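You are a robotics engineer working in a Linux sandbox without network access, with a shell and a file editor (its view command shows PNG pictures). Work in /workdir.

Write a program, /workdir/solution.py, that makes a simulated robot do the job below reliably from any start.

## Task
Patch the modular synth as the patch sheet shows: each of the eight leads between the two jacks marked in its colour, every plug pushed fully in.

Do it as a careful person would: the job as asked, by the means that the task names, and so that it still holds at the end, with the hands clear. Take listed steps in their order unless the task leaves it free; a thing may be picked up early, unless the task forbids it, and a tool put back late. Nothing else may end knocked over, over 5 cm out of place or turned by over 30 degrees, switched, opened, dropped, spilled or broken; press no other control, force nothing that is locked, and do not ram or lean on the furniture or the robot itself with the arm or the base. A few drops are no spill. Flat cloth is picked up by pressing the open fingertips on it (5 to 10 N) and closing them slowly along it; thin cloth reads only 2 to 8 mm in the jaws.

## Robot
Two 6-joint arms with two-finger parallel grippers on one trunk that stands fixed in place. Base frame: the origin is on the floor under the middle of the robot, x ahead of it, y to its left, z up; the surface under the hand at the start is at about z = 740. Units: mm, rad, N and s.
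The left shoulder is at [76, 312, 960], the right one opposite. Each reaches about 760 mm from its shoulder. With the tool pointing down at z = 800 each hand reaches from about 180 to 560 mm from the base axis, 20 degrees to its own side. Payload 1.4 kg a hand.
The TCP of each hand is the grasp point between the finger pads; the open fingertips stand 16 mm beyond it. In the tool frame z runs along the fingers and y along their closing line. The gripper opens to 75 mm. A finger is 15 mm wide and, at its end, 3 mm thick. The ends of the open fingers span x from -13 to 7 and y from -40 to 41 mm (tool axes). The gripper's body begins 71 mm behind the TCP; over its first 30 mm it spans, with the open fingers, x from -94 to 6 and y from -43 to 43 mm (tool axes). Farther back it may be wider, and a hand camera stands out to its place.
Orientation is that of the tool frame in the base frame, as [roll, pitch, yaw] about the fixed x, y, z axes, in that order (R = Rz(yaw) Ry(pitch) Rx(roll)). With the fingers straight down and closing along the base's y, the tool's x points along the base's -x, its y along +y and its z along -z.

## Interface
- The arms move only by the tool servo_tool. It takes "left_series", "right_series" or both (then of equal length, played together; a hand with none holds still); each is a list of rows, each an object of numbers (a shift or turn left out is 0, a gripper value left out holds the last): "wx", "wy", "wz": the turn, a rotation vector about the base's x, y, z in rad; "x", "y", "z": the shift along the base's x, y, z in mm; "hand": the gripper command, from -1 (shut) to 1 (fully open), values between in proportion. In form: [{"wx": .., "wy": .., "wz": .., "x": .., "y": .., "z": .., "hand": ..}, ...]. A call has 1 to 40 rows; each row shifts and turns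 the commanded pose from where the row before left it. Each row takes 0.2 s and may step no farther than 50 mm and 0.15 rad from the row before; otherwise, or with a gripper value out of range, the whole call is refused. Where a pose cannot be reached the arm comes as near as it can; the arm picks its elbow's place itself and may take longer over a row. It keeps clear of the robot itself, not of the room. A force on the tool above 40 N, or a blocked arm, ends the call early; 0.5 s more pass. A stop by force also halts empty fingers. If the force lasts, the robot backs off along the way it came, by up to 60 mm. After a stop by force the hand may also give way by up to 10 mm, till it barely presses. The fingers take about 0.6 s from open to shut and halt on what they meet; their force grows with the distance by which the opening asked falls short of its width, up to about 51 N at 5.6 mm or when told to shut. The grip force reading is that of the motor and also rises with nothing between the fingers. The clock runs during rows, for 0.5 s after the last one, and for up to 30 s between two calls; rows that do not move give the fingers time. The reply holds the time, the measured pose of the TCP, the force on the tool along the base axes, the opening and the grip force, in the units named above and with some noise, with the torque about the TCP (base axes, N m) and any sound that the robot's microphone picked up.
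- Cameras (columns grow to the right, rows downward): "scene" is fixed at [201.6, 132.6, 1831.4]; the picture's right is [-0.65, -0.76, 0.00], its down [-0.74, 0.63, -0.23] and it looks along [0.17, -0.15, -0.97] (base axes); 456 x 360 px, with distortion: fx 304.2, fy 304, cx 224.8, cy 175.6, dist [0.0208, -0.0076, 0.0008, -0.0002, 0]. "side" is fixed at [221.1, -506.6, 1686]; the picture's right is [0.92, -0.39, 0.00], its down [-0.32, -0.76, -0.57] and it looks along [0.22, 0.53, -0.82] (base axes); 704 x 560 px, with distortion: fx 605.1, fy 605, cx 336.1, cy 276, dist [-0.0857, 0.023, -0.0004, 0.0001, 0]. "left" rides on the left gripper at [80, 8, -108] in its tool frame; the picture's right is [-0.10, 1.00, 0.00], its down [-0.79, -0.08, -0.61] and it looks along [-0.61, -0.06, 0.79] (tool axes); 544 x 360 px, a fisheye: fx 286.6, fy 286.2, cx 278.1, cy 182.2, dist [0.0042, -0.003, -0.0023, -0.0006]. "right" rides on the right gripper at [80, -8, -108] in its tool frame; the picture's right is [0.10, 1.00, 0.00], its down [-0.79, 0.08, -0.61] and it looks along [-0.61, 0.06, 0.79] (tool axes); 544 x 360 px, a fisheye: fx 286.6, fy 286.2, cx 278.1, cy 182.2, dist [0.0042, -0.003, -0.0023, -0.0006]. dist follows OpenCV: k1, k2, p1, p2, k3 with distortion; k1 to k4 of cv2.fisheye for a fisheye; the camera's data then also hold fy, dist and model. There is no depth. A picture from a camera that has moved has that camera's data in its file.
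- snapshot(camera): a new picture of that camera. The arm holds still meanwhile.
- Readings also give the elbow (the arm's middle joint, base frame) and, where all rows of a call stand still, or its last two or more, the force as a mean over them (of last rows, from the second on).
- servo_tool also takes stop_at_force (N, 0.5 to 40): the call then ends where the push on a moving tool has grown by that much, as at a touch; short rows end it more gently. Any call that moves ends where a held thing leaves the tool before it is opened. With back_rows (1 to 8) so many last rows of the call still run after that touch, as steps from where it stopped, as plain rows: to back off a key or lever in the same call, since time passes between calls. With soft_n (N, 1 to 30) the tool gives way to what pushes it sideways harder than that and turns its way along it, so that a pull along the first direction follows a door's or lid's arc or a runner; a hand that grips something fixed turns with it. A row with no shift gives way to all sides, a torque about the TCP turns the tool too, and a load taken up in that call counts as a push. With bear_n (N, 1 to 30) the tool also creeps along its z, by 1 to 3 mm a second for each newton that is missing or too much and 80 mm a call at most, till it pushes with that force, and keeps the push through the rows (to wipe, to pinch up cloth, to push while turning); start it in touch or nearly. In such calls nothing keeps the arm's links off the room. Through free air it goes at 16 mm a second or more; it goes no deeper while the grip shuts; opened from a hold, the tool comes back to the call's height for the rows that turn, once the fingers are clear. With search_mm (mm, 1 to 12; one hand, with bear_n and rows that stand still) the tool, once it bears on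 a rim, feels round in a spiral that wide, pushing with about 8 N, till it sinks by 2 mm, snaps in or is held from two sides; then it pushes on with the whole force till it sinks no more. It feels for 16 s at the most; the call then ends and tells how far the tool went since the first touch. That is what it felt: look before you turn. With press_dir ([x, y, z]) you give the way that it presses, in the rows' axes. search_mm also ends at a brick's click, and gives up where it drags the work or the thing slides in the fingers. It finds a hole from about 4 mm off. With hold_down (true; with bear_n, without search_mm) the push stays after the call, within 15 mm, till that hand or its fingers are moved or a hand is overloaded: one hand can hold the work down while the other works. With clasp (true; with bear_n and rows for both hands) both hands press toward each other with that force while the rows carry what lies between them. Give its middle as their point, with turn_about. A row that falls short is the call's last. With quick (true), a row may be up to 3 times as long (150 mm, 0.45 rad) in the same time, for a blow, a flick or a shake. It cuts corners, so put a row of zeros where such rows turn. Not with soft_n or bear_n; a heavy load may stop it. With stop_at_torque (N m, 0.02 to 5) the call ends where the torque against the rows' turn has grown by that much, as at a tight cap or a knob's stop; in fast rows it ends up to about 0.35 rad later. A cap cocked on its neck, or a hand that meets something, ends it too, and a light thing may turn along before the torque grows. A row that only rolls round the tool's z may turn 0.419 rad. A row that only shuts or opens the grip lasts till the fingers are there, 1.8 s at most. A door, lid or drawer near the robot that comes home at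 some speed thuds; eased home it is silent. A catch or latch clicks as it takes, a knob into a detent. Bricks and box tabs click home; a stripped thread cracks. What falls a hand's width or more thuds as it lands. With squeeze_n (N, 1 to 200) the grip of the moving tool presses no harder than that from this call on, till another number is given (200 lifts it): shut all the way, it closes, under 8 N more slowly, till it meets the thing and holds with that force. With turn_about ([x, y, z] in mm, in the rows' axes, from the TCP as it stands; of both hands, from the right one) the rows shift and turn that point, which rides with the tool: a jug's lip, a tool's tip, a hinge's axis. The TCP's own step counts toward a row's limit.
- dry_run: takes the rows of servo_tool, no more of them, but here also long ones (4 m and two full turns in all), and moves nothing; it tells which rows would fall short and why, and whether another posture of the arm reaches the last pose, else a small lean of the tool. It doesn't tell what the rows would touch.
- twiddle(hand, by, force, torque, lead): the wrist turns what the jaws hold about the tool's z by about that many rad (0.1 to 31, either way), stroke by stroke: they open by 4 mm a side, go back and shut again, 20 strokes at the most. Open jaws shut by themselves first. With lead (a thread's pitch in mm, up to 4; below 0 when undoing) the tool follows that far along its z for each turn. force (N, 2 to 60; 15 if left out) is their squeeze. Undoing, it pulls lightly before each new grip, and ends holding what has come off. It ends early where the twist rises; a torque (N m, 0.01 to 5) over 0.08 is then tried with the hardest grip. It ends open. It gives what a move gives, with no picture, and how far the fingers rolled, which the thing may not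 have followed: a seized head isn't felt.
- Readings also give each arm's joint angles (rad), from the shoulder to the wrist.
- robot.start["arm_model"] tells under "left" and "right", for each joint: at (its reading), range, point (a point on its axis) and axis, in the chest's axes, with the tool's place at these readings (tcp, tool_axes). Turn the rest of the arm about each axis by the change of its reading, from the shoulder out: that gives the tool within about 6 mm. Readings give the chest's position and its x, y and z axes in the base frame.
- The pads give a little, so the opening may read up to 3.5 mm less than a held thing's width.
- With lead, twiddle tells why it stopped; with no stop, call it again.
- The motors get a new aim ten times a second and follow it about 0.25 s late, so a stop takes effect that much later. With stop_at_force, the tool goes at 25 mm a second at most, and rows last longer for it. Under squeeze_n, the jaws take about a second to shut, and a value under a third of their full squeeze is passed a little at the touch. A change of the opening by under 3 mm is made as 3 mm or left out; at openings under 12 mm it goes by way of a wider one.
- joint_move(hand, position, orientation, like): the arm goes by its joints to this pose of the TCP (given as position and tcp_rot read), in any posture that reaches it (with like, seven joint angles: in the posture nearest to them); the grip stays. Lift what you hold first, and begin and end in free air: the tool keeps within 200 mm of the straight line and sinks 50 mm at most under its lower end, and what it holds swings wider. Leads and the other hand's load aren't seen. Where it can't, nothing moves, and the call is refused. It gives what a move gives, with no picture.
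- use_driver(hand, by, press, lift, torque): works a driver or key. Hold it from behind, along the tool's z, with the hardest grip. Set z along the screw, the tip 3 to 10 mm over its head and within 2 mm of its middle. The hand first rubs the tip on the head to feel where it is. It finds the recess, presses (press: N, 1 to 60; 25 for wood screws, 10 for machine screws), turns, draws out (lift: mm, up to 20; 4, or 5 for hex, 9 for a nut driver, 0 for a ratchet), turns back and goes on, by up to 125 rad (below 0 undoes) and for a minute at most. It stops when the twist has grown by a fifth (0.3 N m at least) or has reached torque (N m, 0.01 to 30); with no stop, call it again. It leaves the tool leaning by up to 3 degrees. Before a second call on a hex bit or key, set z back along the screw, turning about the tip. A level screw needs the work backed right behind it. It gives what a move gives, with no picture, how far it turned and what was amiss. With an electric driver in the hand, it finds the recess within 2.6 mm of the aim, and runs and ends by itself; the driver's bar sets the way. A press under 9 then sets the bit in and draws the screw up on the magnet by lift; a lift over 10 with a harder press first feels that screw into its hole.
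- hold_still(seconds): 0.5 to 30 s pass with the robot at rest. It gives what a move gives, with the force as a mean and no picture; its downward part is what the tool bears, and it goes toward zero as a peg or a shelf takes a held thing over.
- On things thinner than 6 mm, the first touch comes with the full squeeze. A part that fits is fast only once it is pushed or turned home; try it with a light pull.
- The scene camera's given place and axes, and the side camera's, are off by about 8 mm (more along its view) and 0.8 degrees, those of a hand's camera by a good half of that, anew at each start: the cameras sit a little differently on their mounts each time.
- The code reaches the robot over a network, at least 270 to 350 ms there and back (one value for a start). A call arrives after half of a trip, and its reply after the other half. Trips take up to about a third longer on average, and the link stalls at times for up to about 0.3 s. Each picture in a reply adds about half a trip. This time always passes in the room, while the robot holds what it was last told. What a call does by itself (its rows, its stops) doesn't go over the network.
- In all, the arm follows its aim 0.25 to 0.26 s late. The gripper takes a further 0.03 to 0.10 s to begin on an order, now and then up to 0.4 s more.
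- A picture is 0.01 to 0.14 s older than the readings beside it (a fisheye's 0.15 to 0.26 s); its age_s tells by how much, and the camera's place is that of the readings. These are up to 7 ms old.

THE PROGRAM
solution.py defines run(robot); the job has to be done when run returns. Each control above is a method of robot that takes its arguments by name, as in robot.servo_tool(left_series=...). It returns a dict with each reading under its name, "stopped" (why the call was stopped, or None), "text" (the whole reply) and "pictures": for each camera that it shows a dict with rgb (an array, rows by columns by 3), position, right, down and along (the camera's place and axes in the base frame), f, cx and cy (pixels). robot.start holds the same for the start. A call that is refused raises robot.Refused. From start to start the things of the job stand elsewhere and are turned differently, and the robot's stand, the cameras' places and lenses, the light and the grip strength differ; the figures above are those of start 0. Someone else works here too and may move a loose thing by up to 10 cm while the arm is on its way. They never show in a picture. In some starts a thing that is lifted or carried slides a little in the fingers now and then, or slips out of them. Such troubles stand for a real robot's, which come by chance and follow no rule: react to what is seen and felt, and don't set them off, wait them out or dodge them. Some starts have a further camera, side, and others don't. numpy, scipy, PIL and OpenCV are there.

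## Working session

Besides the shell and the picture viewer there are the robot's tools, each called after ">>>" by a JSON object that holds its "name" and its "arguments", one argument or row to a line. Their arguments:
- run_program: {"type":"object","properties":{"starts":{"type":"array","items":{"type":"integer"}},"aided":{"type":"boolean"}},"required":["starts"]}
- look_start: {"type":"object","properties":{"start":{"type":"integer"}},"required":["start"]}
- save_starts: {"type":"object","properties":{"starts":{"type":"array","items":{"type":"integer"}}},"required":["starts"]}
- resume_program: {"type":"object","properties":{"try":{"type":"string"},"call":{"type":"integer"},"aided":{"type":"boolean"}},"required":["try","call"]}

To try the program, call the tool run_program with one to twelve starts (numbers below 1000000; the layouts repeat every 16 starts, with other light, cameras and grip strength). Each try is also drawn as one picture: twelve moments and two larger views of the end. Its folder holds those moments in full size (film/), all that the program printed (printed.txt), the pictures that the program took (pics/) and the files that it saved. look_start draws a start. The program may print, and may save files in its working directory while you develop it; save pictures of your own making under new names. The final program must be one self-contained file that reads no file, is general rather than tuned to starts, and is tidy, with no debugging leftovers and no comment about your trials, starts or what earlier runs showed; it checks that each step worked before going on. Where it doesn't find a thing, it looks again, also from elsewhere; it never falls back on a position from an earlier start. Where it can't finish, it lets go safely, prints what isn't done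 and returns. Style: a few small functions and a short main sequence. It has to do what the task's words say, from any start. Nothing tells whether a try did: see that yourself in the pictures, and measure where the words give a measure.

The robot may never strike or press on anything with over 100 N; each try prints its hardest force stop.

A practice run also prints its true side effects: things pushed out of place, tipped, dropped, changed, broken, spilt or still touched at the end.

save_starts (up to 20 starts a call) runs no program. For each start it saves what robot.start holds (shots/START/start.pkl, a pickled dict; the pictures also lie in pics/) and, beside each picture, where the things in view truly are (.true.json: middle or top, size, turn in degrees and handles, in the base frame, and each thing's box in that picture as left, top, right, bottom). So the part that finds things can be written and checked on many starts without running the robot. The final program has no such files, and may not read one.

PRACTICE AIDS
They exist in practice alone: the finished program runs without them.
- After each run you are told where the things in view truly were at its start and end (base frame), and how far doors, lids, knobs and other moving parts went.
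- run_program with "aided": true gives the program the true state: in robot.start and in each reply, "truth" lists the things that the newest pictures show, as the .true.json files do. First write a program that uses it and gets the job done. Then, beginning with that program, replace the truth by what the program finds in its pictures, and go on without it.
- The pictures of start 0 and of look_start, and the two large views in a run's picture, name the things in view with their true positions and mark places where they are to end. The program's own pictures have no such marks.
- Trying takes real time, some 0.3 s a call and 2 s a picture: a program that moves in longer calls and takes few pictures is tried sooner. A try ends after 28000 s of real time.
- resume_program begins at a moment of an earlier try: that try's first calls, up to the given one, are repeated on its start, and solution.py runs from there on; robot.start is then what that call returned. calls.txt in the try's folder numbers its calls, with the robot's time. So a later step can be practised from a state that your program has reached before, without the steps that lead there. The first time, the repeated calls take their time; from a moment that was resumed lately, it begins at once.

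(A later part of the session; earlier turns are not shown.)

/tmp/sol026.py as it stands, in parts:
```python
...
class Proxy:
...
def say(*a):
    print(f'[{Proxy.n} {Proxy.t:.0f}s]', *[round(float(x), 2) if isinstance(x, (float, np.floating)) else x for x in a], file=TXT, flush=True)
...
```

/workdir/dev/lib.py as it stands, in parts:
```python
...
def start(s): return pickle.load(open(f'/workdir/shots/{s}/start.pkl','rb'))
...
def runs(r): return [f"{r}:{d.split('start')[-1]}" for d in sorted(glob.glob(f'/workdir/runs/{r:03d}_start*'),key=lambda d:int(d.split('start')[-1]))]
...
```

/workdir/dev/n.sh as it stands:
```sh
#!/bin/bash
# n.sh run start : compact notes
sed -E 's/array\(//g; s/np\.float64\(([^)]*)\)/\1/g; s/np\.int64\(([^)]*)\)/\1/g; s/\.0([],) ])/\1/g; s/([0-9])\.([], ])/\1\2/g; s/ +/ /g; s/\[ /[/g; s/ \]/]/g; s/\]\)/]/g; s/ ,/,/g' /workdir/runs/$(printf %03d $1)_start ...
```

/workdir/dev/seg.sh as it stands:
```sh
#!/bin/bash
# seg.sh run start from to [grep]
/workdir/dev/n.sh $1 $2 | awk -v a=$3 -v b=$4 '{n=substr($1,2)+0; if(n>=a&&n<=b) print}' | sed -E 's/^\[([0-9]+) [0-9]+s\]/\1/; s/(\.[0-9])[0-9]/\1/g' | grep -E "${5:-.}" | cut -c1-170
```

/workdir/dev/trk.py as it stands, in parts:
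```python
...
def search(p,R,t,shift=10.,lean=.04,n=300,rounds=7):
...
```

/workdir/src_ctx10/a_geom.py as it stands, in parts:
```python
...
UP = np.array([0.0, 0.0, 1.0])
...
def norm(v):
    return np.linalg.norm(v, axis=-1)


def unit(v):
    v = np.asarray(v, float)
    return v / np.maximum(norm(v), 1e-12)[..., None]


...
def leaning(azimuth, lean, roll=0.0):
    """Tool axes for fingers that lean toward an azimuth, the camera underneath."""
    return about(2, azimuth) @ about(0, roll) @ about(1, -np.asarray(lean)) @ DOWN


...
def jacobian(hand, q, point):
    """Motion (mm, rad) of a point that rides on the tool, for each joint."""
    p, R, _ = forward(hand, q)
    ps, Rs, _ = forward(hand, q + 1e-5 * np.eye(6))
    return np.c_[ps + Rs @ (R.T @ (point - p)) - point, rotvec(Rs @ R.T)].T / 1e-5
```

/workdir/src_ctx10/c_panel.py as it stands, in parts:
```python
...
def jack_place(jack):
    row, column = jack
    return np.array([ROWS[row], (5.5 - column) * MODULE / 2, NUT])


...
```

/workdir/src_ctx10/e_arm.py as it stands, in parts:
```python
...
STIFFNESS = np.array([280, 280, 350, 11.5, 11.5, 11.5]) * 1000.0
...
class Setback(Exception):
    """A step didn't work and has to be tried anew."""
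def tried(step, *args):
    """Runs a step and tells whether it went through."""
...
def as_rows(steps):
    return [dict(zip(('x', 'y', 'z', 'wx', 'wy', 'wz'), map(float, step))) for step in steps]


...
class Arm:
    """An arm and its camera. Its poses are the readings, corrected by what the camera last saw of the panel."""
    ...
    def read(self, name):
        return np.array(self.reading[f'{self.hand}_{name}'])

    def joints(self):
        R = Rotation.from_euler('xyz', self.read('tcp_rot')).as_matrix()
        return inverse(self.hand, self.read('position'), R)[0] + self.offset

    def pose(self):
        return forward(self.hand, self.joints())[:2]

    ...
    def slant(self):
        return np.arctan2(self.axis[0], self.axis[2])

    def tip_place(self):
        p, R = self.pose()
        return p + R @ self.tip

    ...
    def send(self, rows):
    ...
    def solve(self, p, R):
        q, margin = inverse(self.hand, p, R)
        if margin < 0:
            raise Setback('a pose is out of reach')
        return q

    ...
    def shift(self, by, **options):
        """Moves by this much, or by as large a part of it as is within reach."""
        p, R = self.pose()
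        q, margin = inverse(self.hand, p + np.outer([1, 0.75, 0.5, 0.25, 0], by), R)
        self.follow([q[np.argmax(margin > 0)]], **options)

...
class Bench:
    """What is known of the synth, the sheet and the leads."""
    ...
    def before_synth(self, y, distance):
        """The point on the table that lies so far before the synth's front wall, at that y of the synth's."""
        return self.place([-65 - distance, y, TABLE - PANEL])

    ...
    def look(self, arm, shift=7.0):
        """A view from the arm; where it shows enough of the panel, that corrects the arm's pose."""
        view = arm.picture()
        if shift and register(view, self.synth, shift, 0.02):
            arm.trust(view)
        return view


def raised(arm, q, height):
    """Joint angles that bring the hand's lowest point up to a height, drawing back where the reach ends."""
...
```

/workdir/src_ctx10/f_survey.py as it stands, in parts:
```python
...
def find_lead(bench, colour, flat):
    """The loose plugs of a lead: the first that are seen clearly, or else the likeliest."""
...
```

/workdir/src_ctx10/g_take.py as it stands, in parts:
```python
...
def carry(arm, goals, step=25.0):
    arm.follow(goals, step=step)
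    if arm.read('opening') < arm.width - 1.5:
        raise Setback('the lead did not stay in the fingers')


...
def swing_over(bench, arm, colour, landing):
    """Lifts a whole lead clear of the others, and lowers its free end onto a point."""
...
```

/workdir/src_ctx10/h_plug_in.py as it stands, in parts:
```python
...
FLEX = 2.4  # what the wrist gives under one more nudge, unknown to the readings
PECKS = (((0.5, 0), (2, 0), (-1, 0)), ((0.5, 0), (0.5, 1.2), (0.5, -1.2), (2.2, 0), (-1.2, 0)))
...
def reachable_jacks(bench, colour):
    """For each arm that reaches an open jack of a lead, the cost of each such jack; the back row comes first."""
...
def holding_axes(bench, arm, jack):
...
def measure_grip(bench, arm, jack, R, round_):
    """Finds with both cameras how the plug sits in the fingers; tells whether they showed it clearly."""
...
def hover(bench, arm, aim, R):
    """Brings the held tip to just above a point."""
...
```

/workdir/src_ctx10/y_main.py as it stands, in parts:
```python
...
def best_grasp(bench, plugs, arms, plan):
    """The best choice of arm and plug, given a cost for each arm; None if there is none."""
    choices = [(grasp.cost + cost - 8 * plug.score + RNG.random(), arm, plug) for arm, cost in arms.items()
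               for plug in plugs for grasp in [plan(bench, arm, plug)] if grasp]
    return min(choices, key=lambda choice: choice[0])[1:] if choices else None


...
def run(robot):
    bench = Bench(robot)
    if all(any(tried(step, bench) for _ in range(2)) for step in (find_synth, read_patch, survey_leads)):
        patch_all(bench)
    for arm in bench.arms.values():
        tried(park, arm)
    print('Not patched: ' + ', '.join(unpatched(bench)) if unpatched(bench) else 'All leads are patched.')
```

```bash
cd /workdir/dev; for a in "33 615 800" "38 1496 1666" "32 2463 2710"; do echo "=== $a"; ./seg.sh 30 $a "take|opening|plan|side|SETBACK|upright|push|after|foot|heard|DONE|STOP|lay|regrip" | sed -E 's/push True //; s/cmd \[[^]]* ([^ ]+)\]/c\1/; s/ \[\]$//; s/felt//' | cut -c1-100 | paste -sd'|' | fold -w 4000; done
```

```text
=== 33 615 800
615 take orange left (0, 0) [-52 106]|628 opening 8.6 tip [13.4 0 26.4] slant 54.5 cost 3.5 way [0 0 -1] short 4.6 26 twist -20.4|630 plan (0, 0) left az -20.6 lean 50.5 cost 1.4 eye 33.1|643 side 1.9 0.5 1 -5.9 12 0.6|643 plan (0, 0) left az -20.6 lean 54.5 cost 7.6 eye 24.5|654 [-1.6 1.1 0.3] c-4.5  [1.3 -0.5 3.5]|656 [-2.1 1.2 0.4] c-9  [-0.6 -1.3 8.8]|658 [-1.6 1.2 0.3] c-13.5  [1.3 -1.2 14.4]|671 [-0.2 -0.1 -0.8] c-4.5  [0.3 -0.6 3.9]|673 [0.2 -0.6 -2.4] c-9  [3.7 -1.1 5.5]|675 [0.0 -0.5 -3.1] c-13.5  [3.5 -3.1 11]|677 [0.1 -0.3 -3.6] c-18  [1.8 -0.4 15.6]|681 upright 20.0|684 regrip [-2.5 0.1 5.0]|686 regrip [-1.0 0.1 -0.2]|689 [-0.8 0.5 -3.8] c-4.5  [-2.2 0.2 4.4]|691 [-1 0.4 -4.6] c-9  [1.3 -1 10.8]|693 [-1.1 0.6 -5.1] c-13.5  [0.2 -0.1 14.5]|695 [-1.1 0.6 -5.1] c-18  [-0.8 1 21.5]|697 [-1.0 0.5 -5.3] c-22.5  [-0.3 -0.3 22.9]|699 [-1.1 0.5 -5.2] c-27  [-1.7 0.7 25.2]|701 [-1.1 0.6 -5.3] c-31.5  [1.4 -0.8 26.6]|707 regrip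 [-3.2 2.6 -9.8]|709 regrip [-2.9 2.2 -3.2]|711 regrip [-2.0 1.1 -0.3]|713 regrip [-2.1 0.9 -0.1]|717 [0.5 -0.0 -3.5] c-4.5  [0.7 -0.2 2.1]|719 [0.5 -0.0 -3.8] c-9  [-0.4 0.5 7.3]|721 [0.4 -0.0 -4.4] c-13.5  [-0.1 0.6 12.8]|723 [0.4 -0.0 -4.6] c-18  [1 -0.9 17.9]|725 [0.4 -0.0 -4.6] c-22.5  [0.5 0.6 21.9]|727 [0.4 -0.0 -4.7] c-27  [-3.2 0.9 22.7]|729 [0.2 0 -4.5] c-31.5  [1.9 -1 26.5]|731 [0.4 -0.1 -4.8] c-36  [1.7 -0.8 26]|733 [0.2 0.0 -4.6] c-40.5  [-0.4 0.7 30.1]|737 foot (0, 0) 200 0.0|740 regrip [-0.2 -0.2 0.4]|743 [-0.0 0.0 -3.7] c-4.5  [-2.5 1.7 0.2]|745 [0.0 0.0 -3.8] c-9  [0.6 -0.2 5.9]|747 [0.0 0.1 -4.1] c-13.5  [0.6 0 10.5]|749 [-0.0 0.1 -4.6] c-18  [-0.2 1.4 13.7]|751 [-0.1 0.2 -4.7] c-22.5  [-0.6 0.4 17.6]|753 [-0.3 0.2 -4.6] c-27  [0.7 -0.3 21.1]|755 [-0.3 0.3 -4.8] c-31.5  [2.2 -0.9 24.4]|757 [-0.3 0.3 -4.8] c-36  [-1.4 0.3 25.5]|759 [-0.4 0.3 -4.9] c-40.5  [2.6 -1.3 30]|761 [-0.4 0.3 -5] c-45  [1.3 -0.6 33.6]|765 foot (0, 0) 197 0.0|767 SETBACK next_step ['orange'] the plug did not snap in|779 upright 20.0|782 regrip [-1.6 0.1 3.8]|784 regrip [-1.2 -0.6 -0.3]|787 [-0.7 0.4 -7.8] c-4.5  [-2.2 1.6 4.6]|789 [-0.8 0.3 -9.1] c-9  [3.1 -1.3 10.9]|791 [-0.9 0.5 -9.1] c-13.5  [-2.8 1.7 14.4]|793 [-1 0.5 -9.2] c-18  [0.9 -0.2 19.3]|795 [-0.9 0.5 -9.4] c-22.5  [-1.3 -0.2 23.3]|797 [-1.0 0.5 -9.4] c-27  [-2.1 -0.3 24.9]|799 [-1.2 0.7 -9.5] c-31.5  [-1.9 0.8 27.3]
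=== 38 1496 1666
1496 take pink right (1, 11) [-56 -57]|1507 opening 8.6 tip [14.8 0 25.1] slant 59.5 cost 7.8 way [-0 0 -1] short 4.7 34 twist 35.2|1509 plan (1, 11) right az 13.9 lean 53.5 cost 3.1 eye 25.8|1522 side 11.2 0.6 1 -2.7 3 0.6|1522 plan (1, 11) right az 13.9 lean 56.5 cost 2 eye 29.0|1529 [1.1 -0.0 -2.1] c-4.5  [0.8 -0.4 2.3]|1531 [1.0 -0.0 -3.5] c-9  [0.9 0.4 8.6]|1533 [-0.4 -0.7 -4.3] c-13.5  [-2.3 -1.1 13.5]|1535 [-0.2 -0.3 -4.5] c-18  [-0.2 0.4 19.4]|1539 upright 20.0|1542 regrip [-2.6 -2.2 4.9]|1544 regrip [-1.4 -1.4 0.1]|1546 regrip [-0.9 -1.3 -1.1]|1549 [-0.9 -0.6 -6] c-4.5  [-0.7 -0.5 7.9]|1551 [-0.9 -0.7 -6.1] c-9  [-2.4 -0.9 11.5]|1553 [-1.0 -0.6 -6.1] c-13.5  [-1.6 0 15.8]|1555 [-1.2 -0.7 -6.0] c-18  [-2.9 -0.6 18.9]|1557 [-1.2 -0.7 -6.1] c-22.5  [1.1 0.5 22.1]|1559 [-1.3 -0.8 -6.1] c-27  [1.3 0 25.5]|1561 [-1.3 -0.7 -6.3] c-31.5  [-0.3 -0.6 25.4]|1563 [-1.4 -0.8 -6.3] c-36  [-1.8 -0.4 30.8]|1569 regrip [-2.1 -2.5 -7.1]|1571 regrip [-2.6 -1.6 -5.7]|1573 regrip [-2.6 -0.3 -2.0]|1575 regrip [-1.7 -0.4 0.2]|1578 [-1.7 -0.7 -6.0] c-4.5  [-1.8 -2.9 2]|1580 [-1.7 -0.9 -6.3] c-9  [1.5 0.1 6.7]|1582 [-1.9 -0.7 -6.6] c-13.5  [-0.3 -0.5 10.8]|1584 [-1.8 -0.9 -6.9] c-18  [0.9 0.5 17.2]|1586 [-2.1 -0.9 -6.9] c-22.5  [0.4 -0.2 20.9]|1588 [-2.3 -1 -6.7] c-27  [-1.4 -0.4 23]|1590 [-2.3 -0.8 -7.0] c-31.5  [-3 -0.7 24.5]|1592 [-2.3 -1.0 -7.1] c-36  [0 -0.6 25]|1594 [-2.3 -0.9 -7.5] c-40.5  [-0.8 -0.3 30.3]|1598 foot (1, 11) 143 0.0|1601 regrip [-2.9 -1.7 3.5]|1603 regrip [-2.3 -1.8 0.7]|1605 regrip [-1.5 -1.6 -1.0]|1607 regrip [-1.4 -1.4 -2.1]|1611 [-1.6 -0.6 -8.7] c-4.5  [-1.6 -3.4 5.7]|1613 [-1.5 -0.7 -8.8] c-9  [-5.2 -2.5 6.3]|1615 [-1.5 -0.7 -8.9] c-13.5  [-0.7 -1.1 8.8]|1617 [-1.5 -0.8 -8.9] c-18  [0.8 -0.1 15.6]|1619 [-1.9 -0.7 -8.8] c-22.5  [-0.7 -1.8 15.8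]|1621 [-1.5 -0.8 -9.2] c-27  [-0.6 -1.9 20.3]|1623 [-1.6 -0.8 -9.3] c-31.5  [-0.6 -0.4 23]|1625 [-1.5 -0.9 -9.5] c-36  [1.6 -0.1 25.2]|1627 [-1.7 -0.8 -10.0] c-40.5  [0.1 -0.2 24.5]|1629 [-1.7 -0.9 -10.3] c-45  [0.9 0.3 28.2]|1631 [-1.9 -0.8 -10.6] c-49.5  [-0.1 -0.4 32.5]|1635 foot (1, 11) 137 0.0|1637 SETBACK next_step ['pink'] the plug did not snap in|1645 upright 20.0|1648 regrip [-1.3 -0.8 2.6]|1650 regrip [-0.2 -0.8 0.1]|1653 [0.2 -0.4 -6.7] c-4.5  [0.8 0.7 9.6]|1655 [0.2 -0.4 -6.9] c-9  [-3.1 -0.7 11.5]|1657 [0.2 -0.4 -7.2] c-13.5  [0.5 -0.7 16.3]|1658 heard snap|1659 after [-3.9 -1.5 -14.1] [2 -0.3 22.3]|1663 foot (1, 11) 139 1.0
=== 32 2463 2710
2463 take orange left (0, 0) [-65 85]|2474 opening 8.6 tip [14.6 0 27.1] slant 54.7 cost 4.9 way [0 0 -1] short 4.8 34 twist -36.6|2476 plan (0, 0) left az -21.7 lean 50.7 cost 1.1 eye 29.7|2489 side 2.6 0.4 1 -7.1 7.5 0.5|2489 plan (0, 0) left az -21.7 lean 52.2 cost 4.7 eye 28.4|2498 [1.1 -0.7 -0.8] c-4.5  [-0.5 0 4.4]|2500 [1.4 -0.8 -1.0] c-9  [1.3 -1.2 9]|2515 [1.3 -0.9 -1.1] c-4.5  [1.8 -0.4 3.9]|2517 [2.2 -1.3 -2.1] c-9  [3.5 -1 5.2]|2519 [1.8 -1.3 -2.7] c-13.5  [0.2 0.1 13]|2521 [0.0 0 -2.5] c-18  [-2 0.4 18.7]|2536 [-4.4 1.1 -1.7] c-4.5  [-3.2 0.5 4.9]|2538 [-4.6 1.0 -1.6] c-9  [-7.1 2.7 18]|2543 plan (0, 0) left az -21.7 lean 52.2 cost 4.7 eye 28.4|2556 side 0.5 0.5 1 -0.5 4.5 0.5|2556 plan (0, 0) left az -21.7 lean 54.7 cost 8.2 eye 23.1|2563 [-0.3 0.3 -0.3] c-4.5  [-2.8 1.4 6.9]|2565 [-0.4 0.6 -0.3] c-9  [-3.3 1 14.4]|2576 [-1.1 1.3 -0.4] c-4.5  [-1.3 0.4 3.3]|2578 [-2.5 2.2 -0.0] c-9  [1.7 -0.8 8.8]|2580 [-1.9 1.6 -0.2] c-13.5  [-2.8 1.2 17.6]|2595 [-0.7 -1.6 -0.4] c-4.5  [-0.1 0.1 4.6]|2597 [-1.9 -1.2 -0.1] c-9  [2.9 -2.2 6.7]|2599 [-2.2 -1.0 -0.1] c-13.5  [-0.5 -0.5 13.7]|2612 [1.7 -0.0 -0.9] c-4.5  [1 -0.7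 3]|2614 [1.8 -1.0 -1.7] c-9  [2.5 -1 7.1]|2616 [0.9 -1.2 -2.9] c-13.5  [5.9 -2 7.5]|2618 [0.8 -0.7 -3.4] c-18  [1.9 -0.4 15]|2622 upright 20.0|2625 regrip [-1.3 1.4 4.6]|2627 regrip [-0.0 0.8 -0.3]|2630 [0.3 -0.0 -4.9] c-4.5  [-0.2 0 6.2]|2632 [0.3 -0.0 -5.6] c-9  [-1.7 1.4 10.1]|2634 [0.3 0 -6.3] c-13.5  [-0.1 -0.8 15.4]|2636 [0.2 -0.0 -6.6] c-18  [1.4 0.3 20.1]|2638 [0.1 0.0 -6.5] c-22.5  [-1.2 0.4 24.6]|2640 [0.2 0.0 -6.6] c-27  [-0.6 1.4 24.5]|2642 [0.6 -0.2 -7.3] c-31.5  [2.2 -1.3 27.8]|2648 regrip [-8.7 2.7 -9.0]|2650 regrip [-3.0 1.8 -4.1]|2652 regrip [3.4 -0.4 3.6]|2654 regrip [-1.6 0.8 -2.0]|2658 [0.0 0.1 -8.2] c-4.5  [1.8 -0.6 3.9]|2660 [-0.0 0.0 -8.4] c-9  [1.5 0.7 11.8]|2662 [-0.0 0.2 -8.8] c-13.5  [-3.4 0.8 13.1]|2664 [-0.2 0.2 -9.0] c-18  [1 -0.1 19.2]|2666 [-0.2 0.3 -9.6] c-22.5  [-1 0.6 22.1]|2668 [-0.4 0.3 -9.5] c-27  [-0.8 -0.2 25.1]|2670 [-0.3 0.3 -9.7] c-31.5  [3.2 -1.3 25.6]|2672 [-0.4 0.3 -9.5] c-36  [0.5 0.5 32]|2676 foot (0, 0) 150 0.0|2679 regrip [2.3 -1.5 5.0]|2681 regrip [-3.2 0.3 -2.3]|2683 regrip [-0.7 -0.0 -1.0]|2686 [0.0 0.1 -10.4] c-4.5  [2.1 -0.8 3.5]|2688 [-0.1 -0.0 -10.5] c-9  [1.6 0.2 8.2]|2690 [-0.1 0.2 -10.9] c-13.5  [0.1 -0.7 12.7]|2692 [-0.2 0.1 -10.9] c-18  [-2.1 0.9 15.3]|2694 [-0.3 0.3 -11.8] c-22.5  [-0.2 -0.7 21]|2696 [-0.5 0.3 -11.7] c-27  [-2 1.4 24.6]|2698 [-0.4 0.3 -11.8] c-31.5  [2.6 -1.1 25.6]|2700 [-0.3 0.2 -11.8] c-36  [1.7 -0.1 30.1]|2702 [-0.4 0.4 -11.8] c-40.5  [1.1 -0.8 34.6]|2706 foot (0, 0) 150 0.0|2708 SETBACK next_step ['orange'] the plug did not snap in|2709 SETBACK lay_down ['orange'] there is no place to lay the plug
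```

```bash
cd /workdir/dev; cat > t97.py <<'E'
# one line per plugging take
import re,subprocess,sys,numpy as np,pickle
from lib import runs
T=[]
for r in [x for a in sys.argv[1].split(',') for x in (runs(int(a)) if ':' not in a else [a])]:
    txt=subprocess.run(['./n.sh',*r.split(':')],capture_output=True,text=True).stdout
    cur=None
    for line in txt.splitlines():
        m=re.match(r'\[(\d+) \d+s\] (.*)',line)
        if not m: continue
        n,s=int(m[1]),m[2]; w=s.split()
        if w[0]=='found' and '[([' in s: fnd=re.search(r'\], (-?\d+), (-?\d+), ([\d.]+)',s)
        if w[0]=='take':
            cur=dict(r=r,n=n,c=w[1],h=w[2][0],j=w[3][1]+'.'+w[4][:-1],pecks=0,d1=None,rounds=0,end=None,sides=[],tilt=None,slope=int(fnd[2]),stage=1,twist=None); T.append(cur)
        if cur is None: continue
        if w[0]=='opening':
            cur['slant0']=cur['slant']=float(w[w.index('slant')+1]); cur['short']=float(w[w.index('short')+1]); cur['twist']=float(w[-1])
        if w[0]=='side':
            cur['sides'].append((float(w[1]),float(w[4]),float(w[5]),float(w[6])))
            if float(w[6])>=(0.25,0.2,0.12)[min(len(cur['sides'])-1,2)]: cur['slant']+=float(w[5])
        if w[0]=='plan': cur['tilt']=cur['slant']-float(w[w.index('lean')+1]); cur['eye']=float(w[-1]) if 'eye' in w else 0
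        if w[0]=='push':
            z=-float(re.search(r'\[[^\]]* ([^ \]]+)\]',s)[1]); c=float(re.search(r'cmd \[[^\]]* ([^ \]]+)\]',s)[1])
            if cur['stage']==1:
                cur['pecks']+=c==-4.5; cur['d1']=z
            else: cur['rounds']+=c==-4.5; cur['fmax']=max(cur.get('fmax',0),-c)
        if w[0]=='upright': cur['stage']=2
        if w[0]=='DONE': cur['end']='ok' if 'True' in s else 'ok?'; cur=None
        elif w[0]=='SETBACK' and w[1]=='next_step': cur['end']=s.split('] ')[-1].replace('the plug ','')[:22]; cur=None
pickle.dump(T,open('/tmp/T.pk','wb'))
def stat(name,sel):
    S=[t for t in T if t['twist'] is not None and sel(t)]
    if S: print(f"{name:22s} n={len(S):3d} ok={np.mean([str(t['end']).startswith('ok') for t in S]):.2f} smooth={np.mean([t['end']=='ok' and t['pecks']==1 and t['rounds']<=1 for t in S]):.2f} slant={np.mean([t['slant'] for t in S]):.1f}±{np.std([t['slant'] for t in S]):.1f}", dict(zip(*[a.tolist() for a in np.unique([str(t['end']) for t in S if not str(t['end']).startswith('ok')],return_counts=True)])))
for a,b in ((0,10),(10,28),(28,60)): stat(f'twist {a}-{b}',lambda t:a<=abs(t['twist'])<b)
for a,b in ((-9,1),(1,3),(3,5),(5,7),(7,9),(9,20)): stat(f'tilt {a}-{b}',lambda t:t['tilt'] is not None and a<=t['tilt']<b and t['pecks'])
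for a,b in ((3,4),(4,5),(5,6),(6,7),(7,20)): stat(f'd1 {a}-{b}',lambda t:t['stage']==2 and t['d1'] and a<=t['d1']<b)
for a,b in ((0,5),(5,15),(15,26),(26,90)): stat(f'slope {a}-{b}',lambda t:a<=abs(t['slope'])<b)
E
python t97.py 27,29,30
```

```text
twist 0-10             n=305 ok=0.86 smooth=0.69 slant=55.3±5.1 {'cannot be brought to t': 2, 'did not snap in': 2, 'does not stand in its ': 3, 'the grip is too shallo': 1, 'the hole was not found': 6, 'the panel is not to be': 3, 'was missed': 25}
twist 10-28            n= 61 ok=0.80 smooth=0.49 slant=59.7±6.9 {'cannot be brought to t': 3, 'did not snap in': 1, 'the grip is too shallo': 2, 'was missed': 6}
twist 28-60            n= 51 ok=0.65 smooth=0.35 slant=61.9±4.4 {'None': 1, 'cannot be brought to t': 2, 'did not snap in': 4, 'does not stand in its ': 3, 'the grip is too shallo': 1, 'the hole was not found': 3, 'was missed': 4}
tilt -9-1              n= 84 ok=0.98 smooth=0.85 slant=52.3±2.5 {'does not stand in its ': 2}
tilt 1-3               n=111 ok=0.98 smooth=0.77 slant=55.7±1.4 {'did not snap in': 2}
tilt 3-5               n= 96 ok=0.95 smooth=0.71 slant=58.7±1.9 {'did not snap in': 1, 'does not stand in its ': 1, 'the hole was not found': 2, 'the panel is not to be': 1}
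tilt 5-7               n= 32 ok=0.97 smooth=0.59 slant=60.5±2.2 {'did not snap in': 1}
tilt 7-9               n= 23 ok=0.78 smooth=0.43 slant=63.1±2.4 {'did not snap in': 1, 'does not stand in its ': 2, 'the hole was not found': 1, 'the panel is not to be': 1}
tilt 9-20              n= 18 ok=0.78 smooth=0.22 slant=65.8±2.3 {'cannot be brought to t': 1, 'did not snap in': 2, 'does not stand in its ': 1}
d1 3-4                 n= 20 ok=0.60 smooth=0.15 slant=61.1±5.0 {'did not snap in': 3, 'does not stand in its ': 5}
d1 4-5                 n= 24 ok=0.92 smooth=0.42 slant=62.8±2.9 {'did not snap in': 2}
d1 5-6                 n= 16 ok=1.00 smooth=0.38 slant=60.6±3.4 {}
d1 6-7                 n= 99 ok=1.00 smooth=0.71 slant=57.0±3.0 {}
d1 7-20                n=198 ok=0.98 smooth=0.85 slant=55.6±3.5 {'did not snap in': 2, 'does not stand in its ': 1}
slope 0-5              n=208 ok=0.91 smooth=0.73 slant=56.2±3.7 {'did not snap in': 3, 'does not stand in its ': 5, 'the hole was not found': 7, 'was missed': 4}
slope 5-15             n= 13 ok=0.31 smooth=0.23 slant=60.7±9.1 {'cannot be brought to t': 2, 'did not snap in': 1, 'does not stand in its ': 1, 'the hole was not found': 1, 'the panel is not to be': 1, 'was missed': 3}
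slope 15-26            n= 33 ok=0.55 smooth=0.33 slant=57.3±13.5 {'None': 1, 'cannot be brought to t': 4, 'did not snap in': 2, 'the grip is too shallo': 2, 'was missed': 6}
slope 26-90            n=163 ok=0.82 smooth=0.57 slant=57.1±5.0 {'cannot be brought to t': 1, 'did not snap in': 1, 'the grip is too shallo': 2, 'the hole was not found': 1, 'the panel is not to be': 2, 'was missed': 22}
```

```bash
cd /workdir/dev; cat mk.sh; cat x0.py; cat hook.py; cat mkres.py; ls x*.py
```

```text
#!/bin/bash
# mk.sh [experiment.py] : builds solution.py with the development hooks
cd /workdir; cat src/[a-z]_*.py $1 dev/hook.py | grep -v '# FINAL' > solution.py; python -m pyflakes solution.py 2>/dev/null | head; python -c "import ast;ast.parse(open('solution.py').read())"
CALLS = 3400

# ================================================================ development hooks
import pickle, time, sys
np.set_printoptions(precision=2, suppress=True, linewidth=200)
LOG = open('log.pk', 'wb'); T0 = time.time()
def rec(kind, **kw):
    pickle.dump((kind, Proxy.n, kw), LOG); LOG.flush()
def pack(r):
    r = {k: v for k, v in r.items() if k not in ('arm_model',)}
    if 'pictures' in r:
        r['pictures'] = {c: dict(p, rgb=cv2.imencode('.png', p['rgb'])[1]) for c, p in r['pictures'].items() if c in SIDE}
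    return r
class Proxy:
    n = 0; t = 0; truth = None
    def __init__(s, robot):
        s.robot, s.start, s.Refused = robot, robot.start, robot.Refused; rec('start', r=pack(robot.start))
    def __getattr__(s, name):
        def f(**kw):
            if Proxy.n > CALLS: raise RuntimeError('call cap')
            r = getattr(s.robot, name)(**kw); Proxy.n += 1; Proxy.t = r.get('time', Proxy.t)
            if name == 'snapshot': Proxy.truth = r.get('truth')
            rec('call', name=name, kw=kw, r=pack(r))
            if r.get('stopped') and 'as was asked' not in r['stopped']: say('STOP', r['stopped'][:150])
            if r.get('heard'): say('heard', r['heard'])
            return r
        return f
TXT = open('notes.txt', 'w')
def say(*a):
    print(f'[{Proxy.n} {Proxy.t:.0f}s]', *[round(float(x), 2) if isinstance(x, (float, np.floating)) else x for x in a], file=TXT, flush=True)
def truth(c): return [(t['centre'], t.get('tilt')) for t in Proxy.truth or [] if t['name'].startswith(c) and 'plug' in t['name']]
def state(b):
    return dict(synth=b.synth, sheet=b.sheet, patch=b.patch, plugged=set(b.plugged), edge=b.edge, span=b.span, seen=dict(b.seen), arms={h: dict(offset=a.offset, mount=a.mount, white=a.white) for h, a in b.arms.items()})
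_look = Bench.look
def look(self, arm, *a, **k):
    o = arm.offset.copy(); v = _look(self, arm, *a, **k)
    p, R, _ = forward(arm.hand, v.joints + o); p1, R1 = arm.tool_of(v)
    rec('look', hand=arm.hand, t=v.t, R=v.R, met=v.met, opening=float(arm.read('opening')), moved=p1 - p, state=state(self), caller=sys._getframe(1).f_code.co_name)
    return v
Bench.look = look
_run = run
def run(robot):
    try: _run(Proxy(robot))
    except Exception:
        import traceback; say(traceback.format_exc()[-900:]); print("EXC")
    finally: say('end', 'real', time.time() - T0)
# mkres.py run:start call 'body' : experiment file that restores the bench of that moment
from lib import *
import base64
L=Log(sys.argv[1]); n=int(sys.argv[2]); st=L.looks[min(m for m in L.looks if m>n)]['state']
lst=lambda x: {k:lst(v) for k,v in x.items()} if isinstance(x,dict) else tuple(lst(v) for v in x) if isinstance(x,tuple) else ('A',x.tolist()) if isinstance(x,np.ndarray) else float(x) if isinstance(x,np.floating) else x
open('/workdir/dev/x2.py','w').write(f'''
CALLS = 600
STATE = {lst(st)!r}
def arr(x): return {{k: arr(v) for k, v in x.items()}} if isinstance(x, dict) else (np.array(x[1]) if isinstance(x[0], str) else tuple(map(arr, x))) if isinstance(x, tuple) else x
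def run(robot):
    st = arr(STATE); robot.start = dict(robot.start, pictures={{h: robot.snapshot(camera=h)['pictures'][h] for h in SIDE}})
    bench = Bench(robot)
    bench.synth, bench.sheet, bench.patch, bench.edge, bench.span, bench.seen = (st[k] for k in ('synth', 'sheet', 'patch', 'edge', 'span', 'seen'))
    bench.plugged, bench.seated = set(st['plugged']), set(st['plugged'])
    for h, a in bench.arms.items():
        a.offset = a.usual_offset = st['arms'][h]['offset']; a.mount, a.white = st['arms'][h]['mount'], st['arms'][h]['white']
    globals()['calibrate_arms'] = lambda b: None
    {sys.argv[3]}
''')
x0.py
x1.py
x2.py
```

```bash
cd /workdir/dev; cat > x3.py <<'E'

CALLS = 620
V = 'a'
def truth2(c, hole): return [(t['centre'], t.get('tilt'), t.get('turn')) for t in Proxy.truth or [] if t['name'].startswith(c) and 'plug' in t['name'] and norm(np.array(t['centre']) - hole) < 40]
def nudge(self, shift, push=(0, 0, 0), spin=0.0, w=np.zeros(3)):
    J = jacobian(self.hand, self.joints(), self.tip_place())
    if self.command is None:
        self.command = self.joints() - self.offset
    goal = self.command + np.linalg.solve(J, np.r_[shift, w + spin * UP]) + J[:3].T @ push / STIFFNESS
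    steps = self.steps(np.linspace(self.command, goal, 3))
    self.command, self.force = goal, self.force + push
    self.send(as_rows(steps) + [{'x': 0}])
Arm.nudge = nudge
def press(bench, arm, hole, most, deepest):
    depth, first, sunk, flex, felt, spin = hole[2] - arm.tip_place()[2], None, 0, 0, np.zeros(3), 0.08
    extra = 0
    while not arm.snapped and depth < deepest and extra < 3 and (depth > 2.6 or max(felt[2], -0.65 * arm.force[2]) < 9):
        spin = -spin
        R = arm.pose()[1]; axis = R @ arm.axis; ahead = unit(R[:, 2] * [1, 1, 0])
        full = max(felt[2], -0.65 * arm.force[2]) > most - 2
        extra += full
        down = 0 if full else 4.5
        P = down - arm.force[2]
        push, w = 0.3 * felt * [1, 1, 0] - down * UP, np.zeros(3)
        if depth > 2.6:
            if V == 'b': push = (P * axis - arm.force) * [1, 1, 0] - down * UP
            if V == 'c': push = (2 * P * axis - arm.force) * [1, 1, 0] - down * UP
            if V == 'd': w = np.cross(axis, -UP); w = w * min(1, 0.06 / norm(w))
            if V == 'e': push = (np.sign(spin) * 0.35 * P * ahead - arm.force) * [1, 1, 0] - down * UP
            if V == 'f': w = np.sign(spin) * 0.08 * R[:, 1]
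        if not tried(arm.nudge, -sunk * UP, push, spin * (depth > 2.6), w) or arm.snapped:
            break
        flex = 0 if bench.look(arm, 4).met else flex + FLEX
        sunk = hole[2] - arm.tip_place()[2] - flex - depth
        depth, sunk = depth + sunk, max(sunk, 0) * (flex == 0)
        first, felt = first or depth, arm.read('force') * (1 if depth > 2.6 else UP)
        say('push', V, flex == 0, arm.tip_place() - hole + flex * UP, 'cmd', arm.force, 'felt', arm.read('force'), truth2(arm.colour, hole), np.degrees(np.arcsin(-(arm.pose()[1] @ arm.axis) @ ahead)))
    tried(arm.relax)
    return depth, depth - (first or depth)

def trial(bench, arm, jack, tilt):
    arm.snapped = False
    if not any(measure_grip(bench, arm, jack, holding_axes(bench, arm, jack), r) for r in range(2)): raise Setback('no measure')
    R = holding_axes(bench, arm, jack); R = leaning(np.arctan2(R[1, 2], R[0, 2]), arm.slant() - np.radians(tilt))
    hole = bench.jack(jack)
    say('TRIAL', V, tilt, np.degrees(arm.slant()))
    for ahead, aside in PECKS[0]:
        aim = hole + ahead * unit(R[:, 2] * [1, 1, 0]) + aside * R[:, 1]
        hover(bench, arm, aim, R)
        arm.nudge((aim - arm.tip_place()) * [0.7, 0.7, 1])
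        depth, sunk = press(bench, arm, hole, 14, 6.5)
        arm.shift((depth + 5) * UP, step=4)
        if depth > 3.1: break
    say('RESULT', V, tilt, depth)
    arm.shift(25 * UP, step=10)

def run(robot):
    global V
    bench = Bench(robot)
    for step in (find_synth, read_patch, survey_leads): step(bench)
    for colour in ('orange', 'red', 'yellow', 'green'):
        plugs = find_lead(bench, colour, True); jacks = reachable_jacks(bench, colour)
        choice = best_grasp(bench, plugs, {arm: min(costs.values()) for arm, costs in jacks.items()}, plugging_grasp)
        if choice and tried(take, bench, choice[0], colour, choice[1], plugging_grasp): break
    arm = choice[0]; arm.colour = colour
    jack = min(jacks[arm], key=jacks[arm].get)
    swing_over(bench, arm, colour, bench.before_synth(jack_place(jack)[1], 75))
    carry(arm, [raised(arm, arm.joints(), 850)], 20)
    order = 'adbfce'; k = int(abs(robot.start['left_position'][0]) * 10) % 6
    for i in range(30):
        V = order[(i + k) % 6]
        tried(trial, bench, arm, jack, 11)
E
cd /workdir; dev/mk.sh dev/x3.py
```

```text
(no output)
```

>>> {"name": "run_program", "arguments": {
  "starts": [1,4,9,10],
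  "aided": true
}}

```text
start 1: the program ran to its end; ended at 850 s after 621 calls; force stops 0; side effects: patch orange a is still touched; patch orange is still touched; picture: runs/031_start1/film.png
truly, at the start (base frame, mm): red synth lead middle [487.0, 323.0, 742.0]; red patch plug middle [499.0, 222.0, 745.0], turned -156.0 degrees; red patch plug middle [537.0, 234.0, 745.0], turned 9.0 degrees; orange synth lead middle [574.0, -416.0, 742.0]; orange patch plug middle [586.0, -314.0, 745.0], turned 171.0 degrees; orange patch plug middle [624.0, -326.0, 745.0], turned -153.0 degrees; yellow synth lead middle [315.0, -401.0, 742.0]; yellow patch plug middle [339.0, -302.0, 745.0], turned 161.0 degrees; yellow patch plug middle [376.0, -319.0, 745.0], turned -131.0 degrees; green synth lead middle [412.0, 207.0, 742.0]; green patch plug middle [378.0, 108.0, 745.0], turned 5.0 degrees; green patch plug middle [417.0, 113.0, 745.0], turned -167.0 degrees; blue synth lead middle [644.0, 313.0, 742.0]; blue patch plug middle [586.0, 228.0, 745.0], turned -36.0 degrees; blue patch plug middle [622.0, 213.0, 745.0], turned -43.0 degrees; purple synth lead middle [424.0, -318.0, 742.0]
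truly, at the end (base frame, mm): red synth lead middle [487.0, 323.0, 742.0]; red patch plug middle [499.0, 222.0, 745.0], turned -156.0 degrees; red patch plug middle [537.0, 234.0, 745.0], turned 9.0 degrees; orange synth lead middle [526.0, -24.0, 835.0]; orange patch plug middle [521.0, -47.0, 859.0], turned 17.0 degrees; orange patch plug middle [416.0, -53.0, 755.0], turned -33.0 degrees; yellow synth lead middle [315.0, -401.0, 742.0]; yellow patch plug middle [339.0, -302.0, 745.0], turned 161.0 degrees; yellow patch plug middle [376.0, -319.0, 745.0], turned -131.0 degrees; green synth lead middle [412.0, 207.0, 742.0]; green patch plug middle [378.0, 108.0, 745.0], turned 5.0 degrees; green patch plug middle [417.0, 113.0, 745.0], turned -167.0 degrees; blue synth lead middle [644.0, 313.0, 742.0]; blue patch plug middle [586.0, 228.0, 745.0], turned -36.0 degrees; blue patch plug middle [622.0, 213.0, 745.0], turned -43.0 degrees; purple synth lead middle [424.0, -318.0, 742.0]
EXC

start 4: the program ran to its end; ended at 853 s after 621 calls; force stops 0; side effects: patch orange b is still touched; patch orange is still touched; picture: runs/031_start4/film.png
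truly, at the start (base frame, mm): red synth lead middle [507.0, 469.0, 742.0]; red patch plug middle [508.0, 366.0, 745.0], turned -161.0 degrees; red patch plug middle [547.0, 375.0, 745.0], turned 3.0 degrees; orange synth lead middle [612.0, -246.0, 742.0]; orange patch plug middle [626.0, -144.0, 745.0], turned 170.0 degrees; orange patch plug middle [664.0, -157.0, 745.0], turned -154.0 degrees; yellow synth lead middle [317.0, -260.0, 742.0]; yellow patch plug middle [326.0, -158.0, 745.0], turned 173.0 degrees; yellow patch plug middle [364.0, -169.0, 745.0], turned -108.0 degrees; green synth lead middle [462.0, 310.0, 742.0]; green patch plug middle [391.0, 238.0, 745.0], turned -56.0 degrees; green patch plug middle [424.0, 215.0, 745.0], turned 155.0 degrees; blue synth lead middle [629.0, 480.0, 742.0]; blue patch plug middle [610.0, 379.0, 745.0], turned -11.0 degrees; blue patch plug middle [650.0, 380.0, 745.0], turned -18.0 degrees; purple synth lead middle [424.0, -117.0, 742.0]
truly, at the end (base frame, mm): red synth lead middle [507.0, 469.0, 742.0]; red patch plug middle [508.0, 366.0, 745.0], turned -161.0 degrees; red patch plug middle [547.0, 375.0, 745.0], turned 3.0 degrees; orange synth lead middle [570.0, 94.0, 814.0]; orange patch plug middle [447.0, 86.0, 756.0], turned 57.0 degrees; orange patch plug middle [558.0, 123.0, 811.0], turned 30.0 degrees; yellow synth lead middle [317.0, -260.0, 742.0]; yellow patch plug middle [326.0, -158.0, 745.0], turned 173.0 degrees; yellow patch plug middle [364.0, -169.0, 745.0], turned -108.0 degrees; green synth lead middle [462.0, 310.0, 742.0]; green patch plug middle [391.0, 238.0, 745.0], turned -56.0 degrees; green patch plug middle [424.0, 215.0, 745.0], turned 155.0 degrees; blue synth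 lead middle [629.0, 480.0, 742.0]; blue patch plug middle [610.0, 379.0, 745.0], turned -11.0 degrees; blue patch plug middle [650.0, 380.0, 745.0], turned -18.0 degrees; purple synth lead middle [424.0, -117.0, 742.0]
EXC

start 9: the program ran to its end; ended at 881 s after 621 calls; force stops 0; side effects: patch orange a is still touched; patch orange is still touched; picture: runs/031_start9/film.png
truly, at the start (base frame, mm): red synth lead middle [516.0, 363.0, 742.0]; red patch plug middle [511.0, 260.0, 745.0], turned -165.0 degrees; red patch plug middle [551.0, 266.0, 745.0], turned -1.0 degrees; orange synth lead middle [622.0, -337.0, 742.0]; orange patch plug middle [613.0, -234.0, 745.0], turned 178.0 degrees; orange patch plug middle [652.0, -239.0, 745.0], turned -180.0 degrees; yellow synth lead middle [400.0, -232.0, 742.0]; yellow patch plug middle [375.0, -133.0, 745.0], turned -166.0 degrees; yellow patch plug middle [414.0, -130.0, 745.0], turned -151.0 degrees; green synth lead middle [425.0, 263.0, 742.0]; green patch plug middle [393.0, 165.0, 745.0], turned 0.0 degrees; green patch plug middle [433.0, 164.0, 745.0], turned -170.0 degrees; blue synth lead middle [623.0, 334.0, 742.0]; blue patch plug middle [626.0, 231.0, 745.0], turned 0.0 degrees; blue patch plug middle [665.0, 240.0, 745.0], turned -7.0 degrees; purple synth lead middle [397.0, -299.0, 743.0]
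truly, at the end (base frame, mm): red synth lead middle [516.0, 363.0, 742.0]; red patch plug middle [511.0, 260.0, 745.0], turned -165.0 degrees; red patch plug middle [551.0, 266.0, 745.0], turned -1.0 degrees; orange synth lead middle [527.0, 24.0, 814.0]; orange patch plug middle [530.0, 11.0, 821.0], turned 22.0 degrees; orange patch plug middle [412.0, 79.0, 754.0], turned -172.0 degrees; yellow synth lead middle [400.0, -232.0, 742.0]; yellow patch plug middle [375.0, -133.0, 745.0], turned -166.0 degrees; yellow patch plug middle [414.0, -130.0, 745.0], turned -151.0 degrees; green synth lead middle [425.0, 263.0, 742.0]; green patch plug middle [393.0, 165.0, 745.0], turned 0.0 degrees; green patch plug middle [433.0, 164.0, 745.0], turned -170.0 degrees; blue synth lead middle [623.0, 334.0, 742.0]; blue patch plug middle [626.0, 231.0, 745.0], turned 0.0 degrees; blue patch plug middle [665.0, 240.0, 745.0], turned -7.0 degrees; purple synth lead middle [397.0, -299.0, 743.0]
EXC

start 10: the program ran to its end; ended at 970 s after 621 calls; force stops 0; side effects: patch red a is still touched; picture: runs/031_start10/film.png
truly, at the start (base frame, mm): red synth lead middle [592.0, 318.0, 742.0]; red patch plug middle [561.0, 221.0, 745.0], turned -179.0 degrees; red patch plug middle [601.0, 216.0, 745.0], turned -15.0 degrees; orange synth lead middle [724.0, -224.0, 742.0]; orange patch plug middle [687.0, -128.0, 745.0], turned -161.0 degrees; orange patch plug middle [727.0, -121.0, 745.0], turned -125.0 degrees; yellow synth lead middle [386.0, -216.0, 742.0]; yellow patch plug middle [385.0, -113.0, 745.0], turned 178.0 degrees; yellow patch plug middle [425.0, -121.0, 745.0], turned -146.0 degrees; green synth lead middle [511.0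, 377.0, 742.0]; green patch plug middle [476.0, 281.0, 745.0], turned -31.0 degrees; green patch plug middle [516.0, 275.0, 745.0], turned -176.0 degrees; blue synth lead middle [745.0, 285.0, 742.0]; blue patch plug middle [674.0, 212.0, 745.0], turned -46.0 degrees; blue patch plug middle [707.0, 190.0, 745.0], turned -53.0 degrees; purple synth lead middle [486.0, -343.0, 742.0]
truly, at the end (base frame, mm): red synth lead middle [522.0, 71.0, 822.0]; red patch plug middle [517.0, 80.0, 834.0], turned 162.0 degrees; red patch plug middle [408.0, 24.0, 754.0], turned -45.0 degrees; orange synth lead middle [724.0, -224.0, 742.0]; orange patch plug middle [687.0, -128.0, 745.0], turned -161.0 degrees; orange patch plug middle [727.0, -121.0, 745.0], turned -125.0 degrees; yellow synth lead middle [386.0, -216.0, 742.0]; yellow patch plug middle [385.0, -113.0, 745.0], turned 178.0 degrees; yellow patch plug middle [425.0, -121.0, 745.0], turned -146.0 degrees; green synth lead middle [511.0, 377.0, 742.0]; green patch plug middle [476.0, 281.0, 745.0], turned -31.0 degrees; green patch plug middle [516.0, 275.0, 745.0], turned -176.0 degrees; blue synth lead middle [745.0, 285.0, 742.0]; blue patch plug middle [674.0, 212.0, 745.0], turned -46.0 degrees; blue patch plug middle [707.0, 190.0, 745.0], turned -53.0 degrees; purple synth lead middle [486.0, -343.0, 742.0]
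EXC
```

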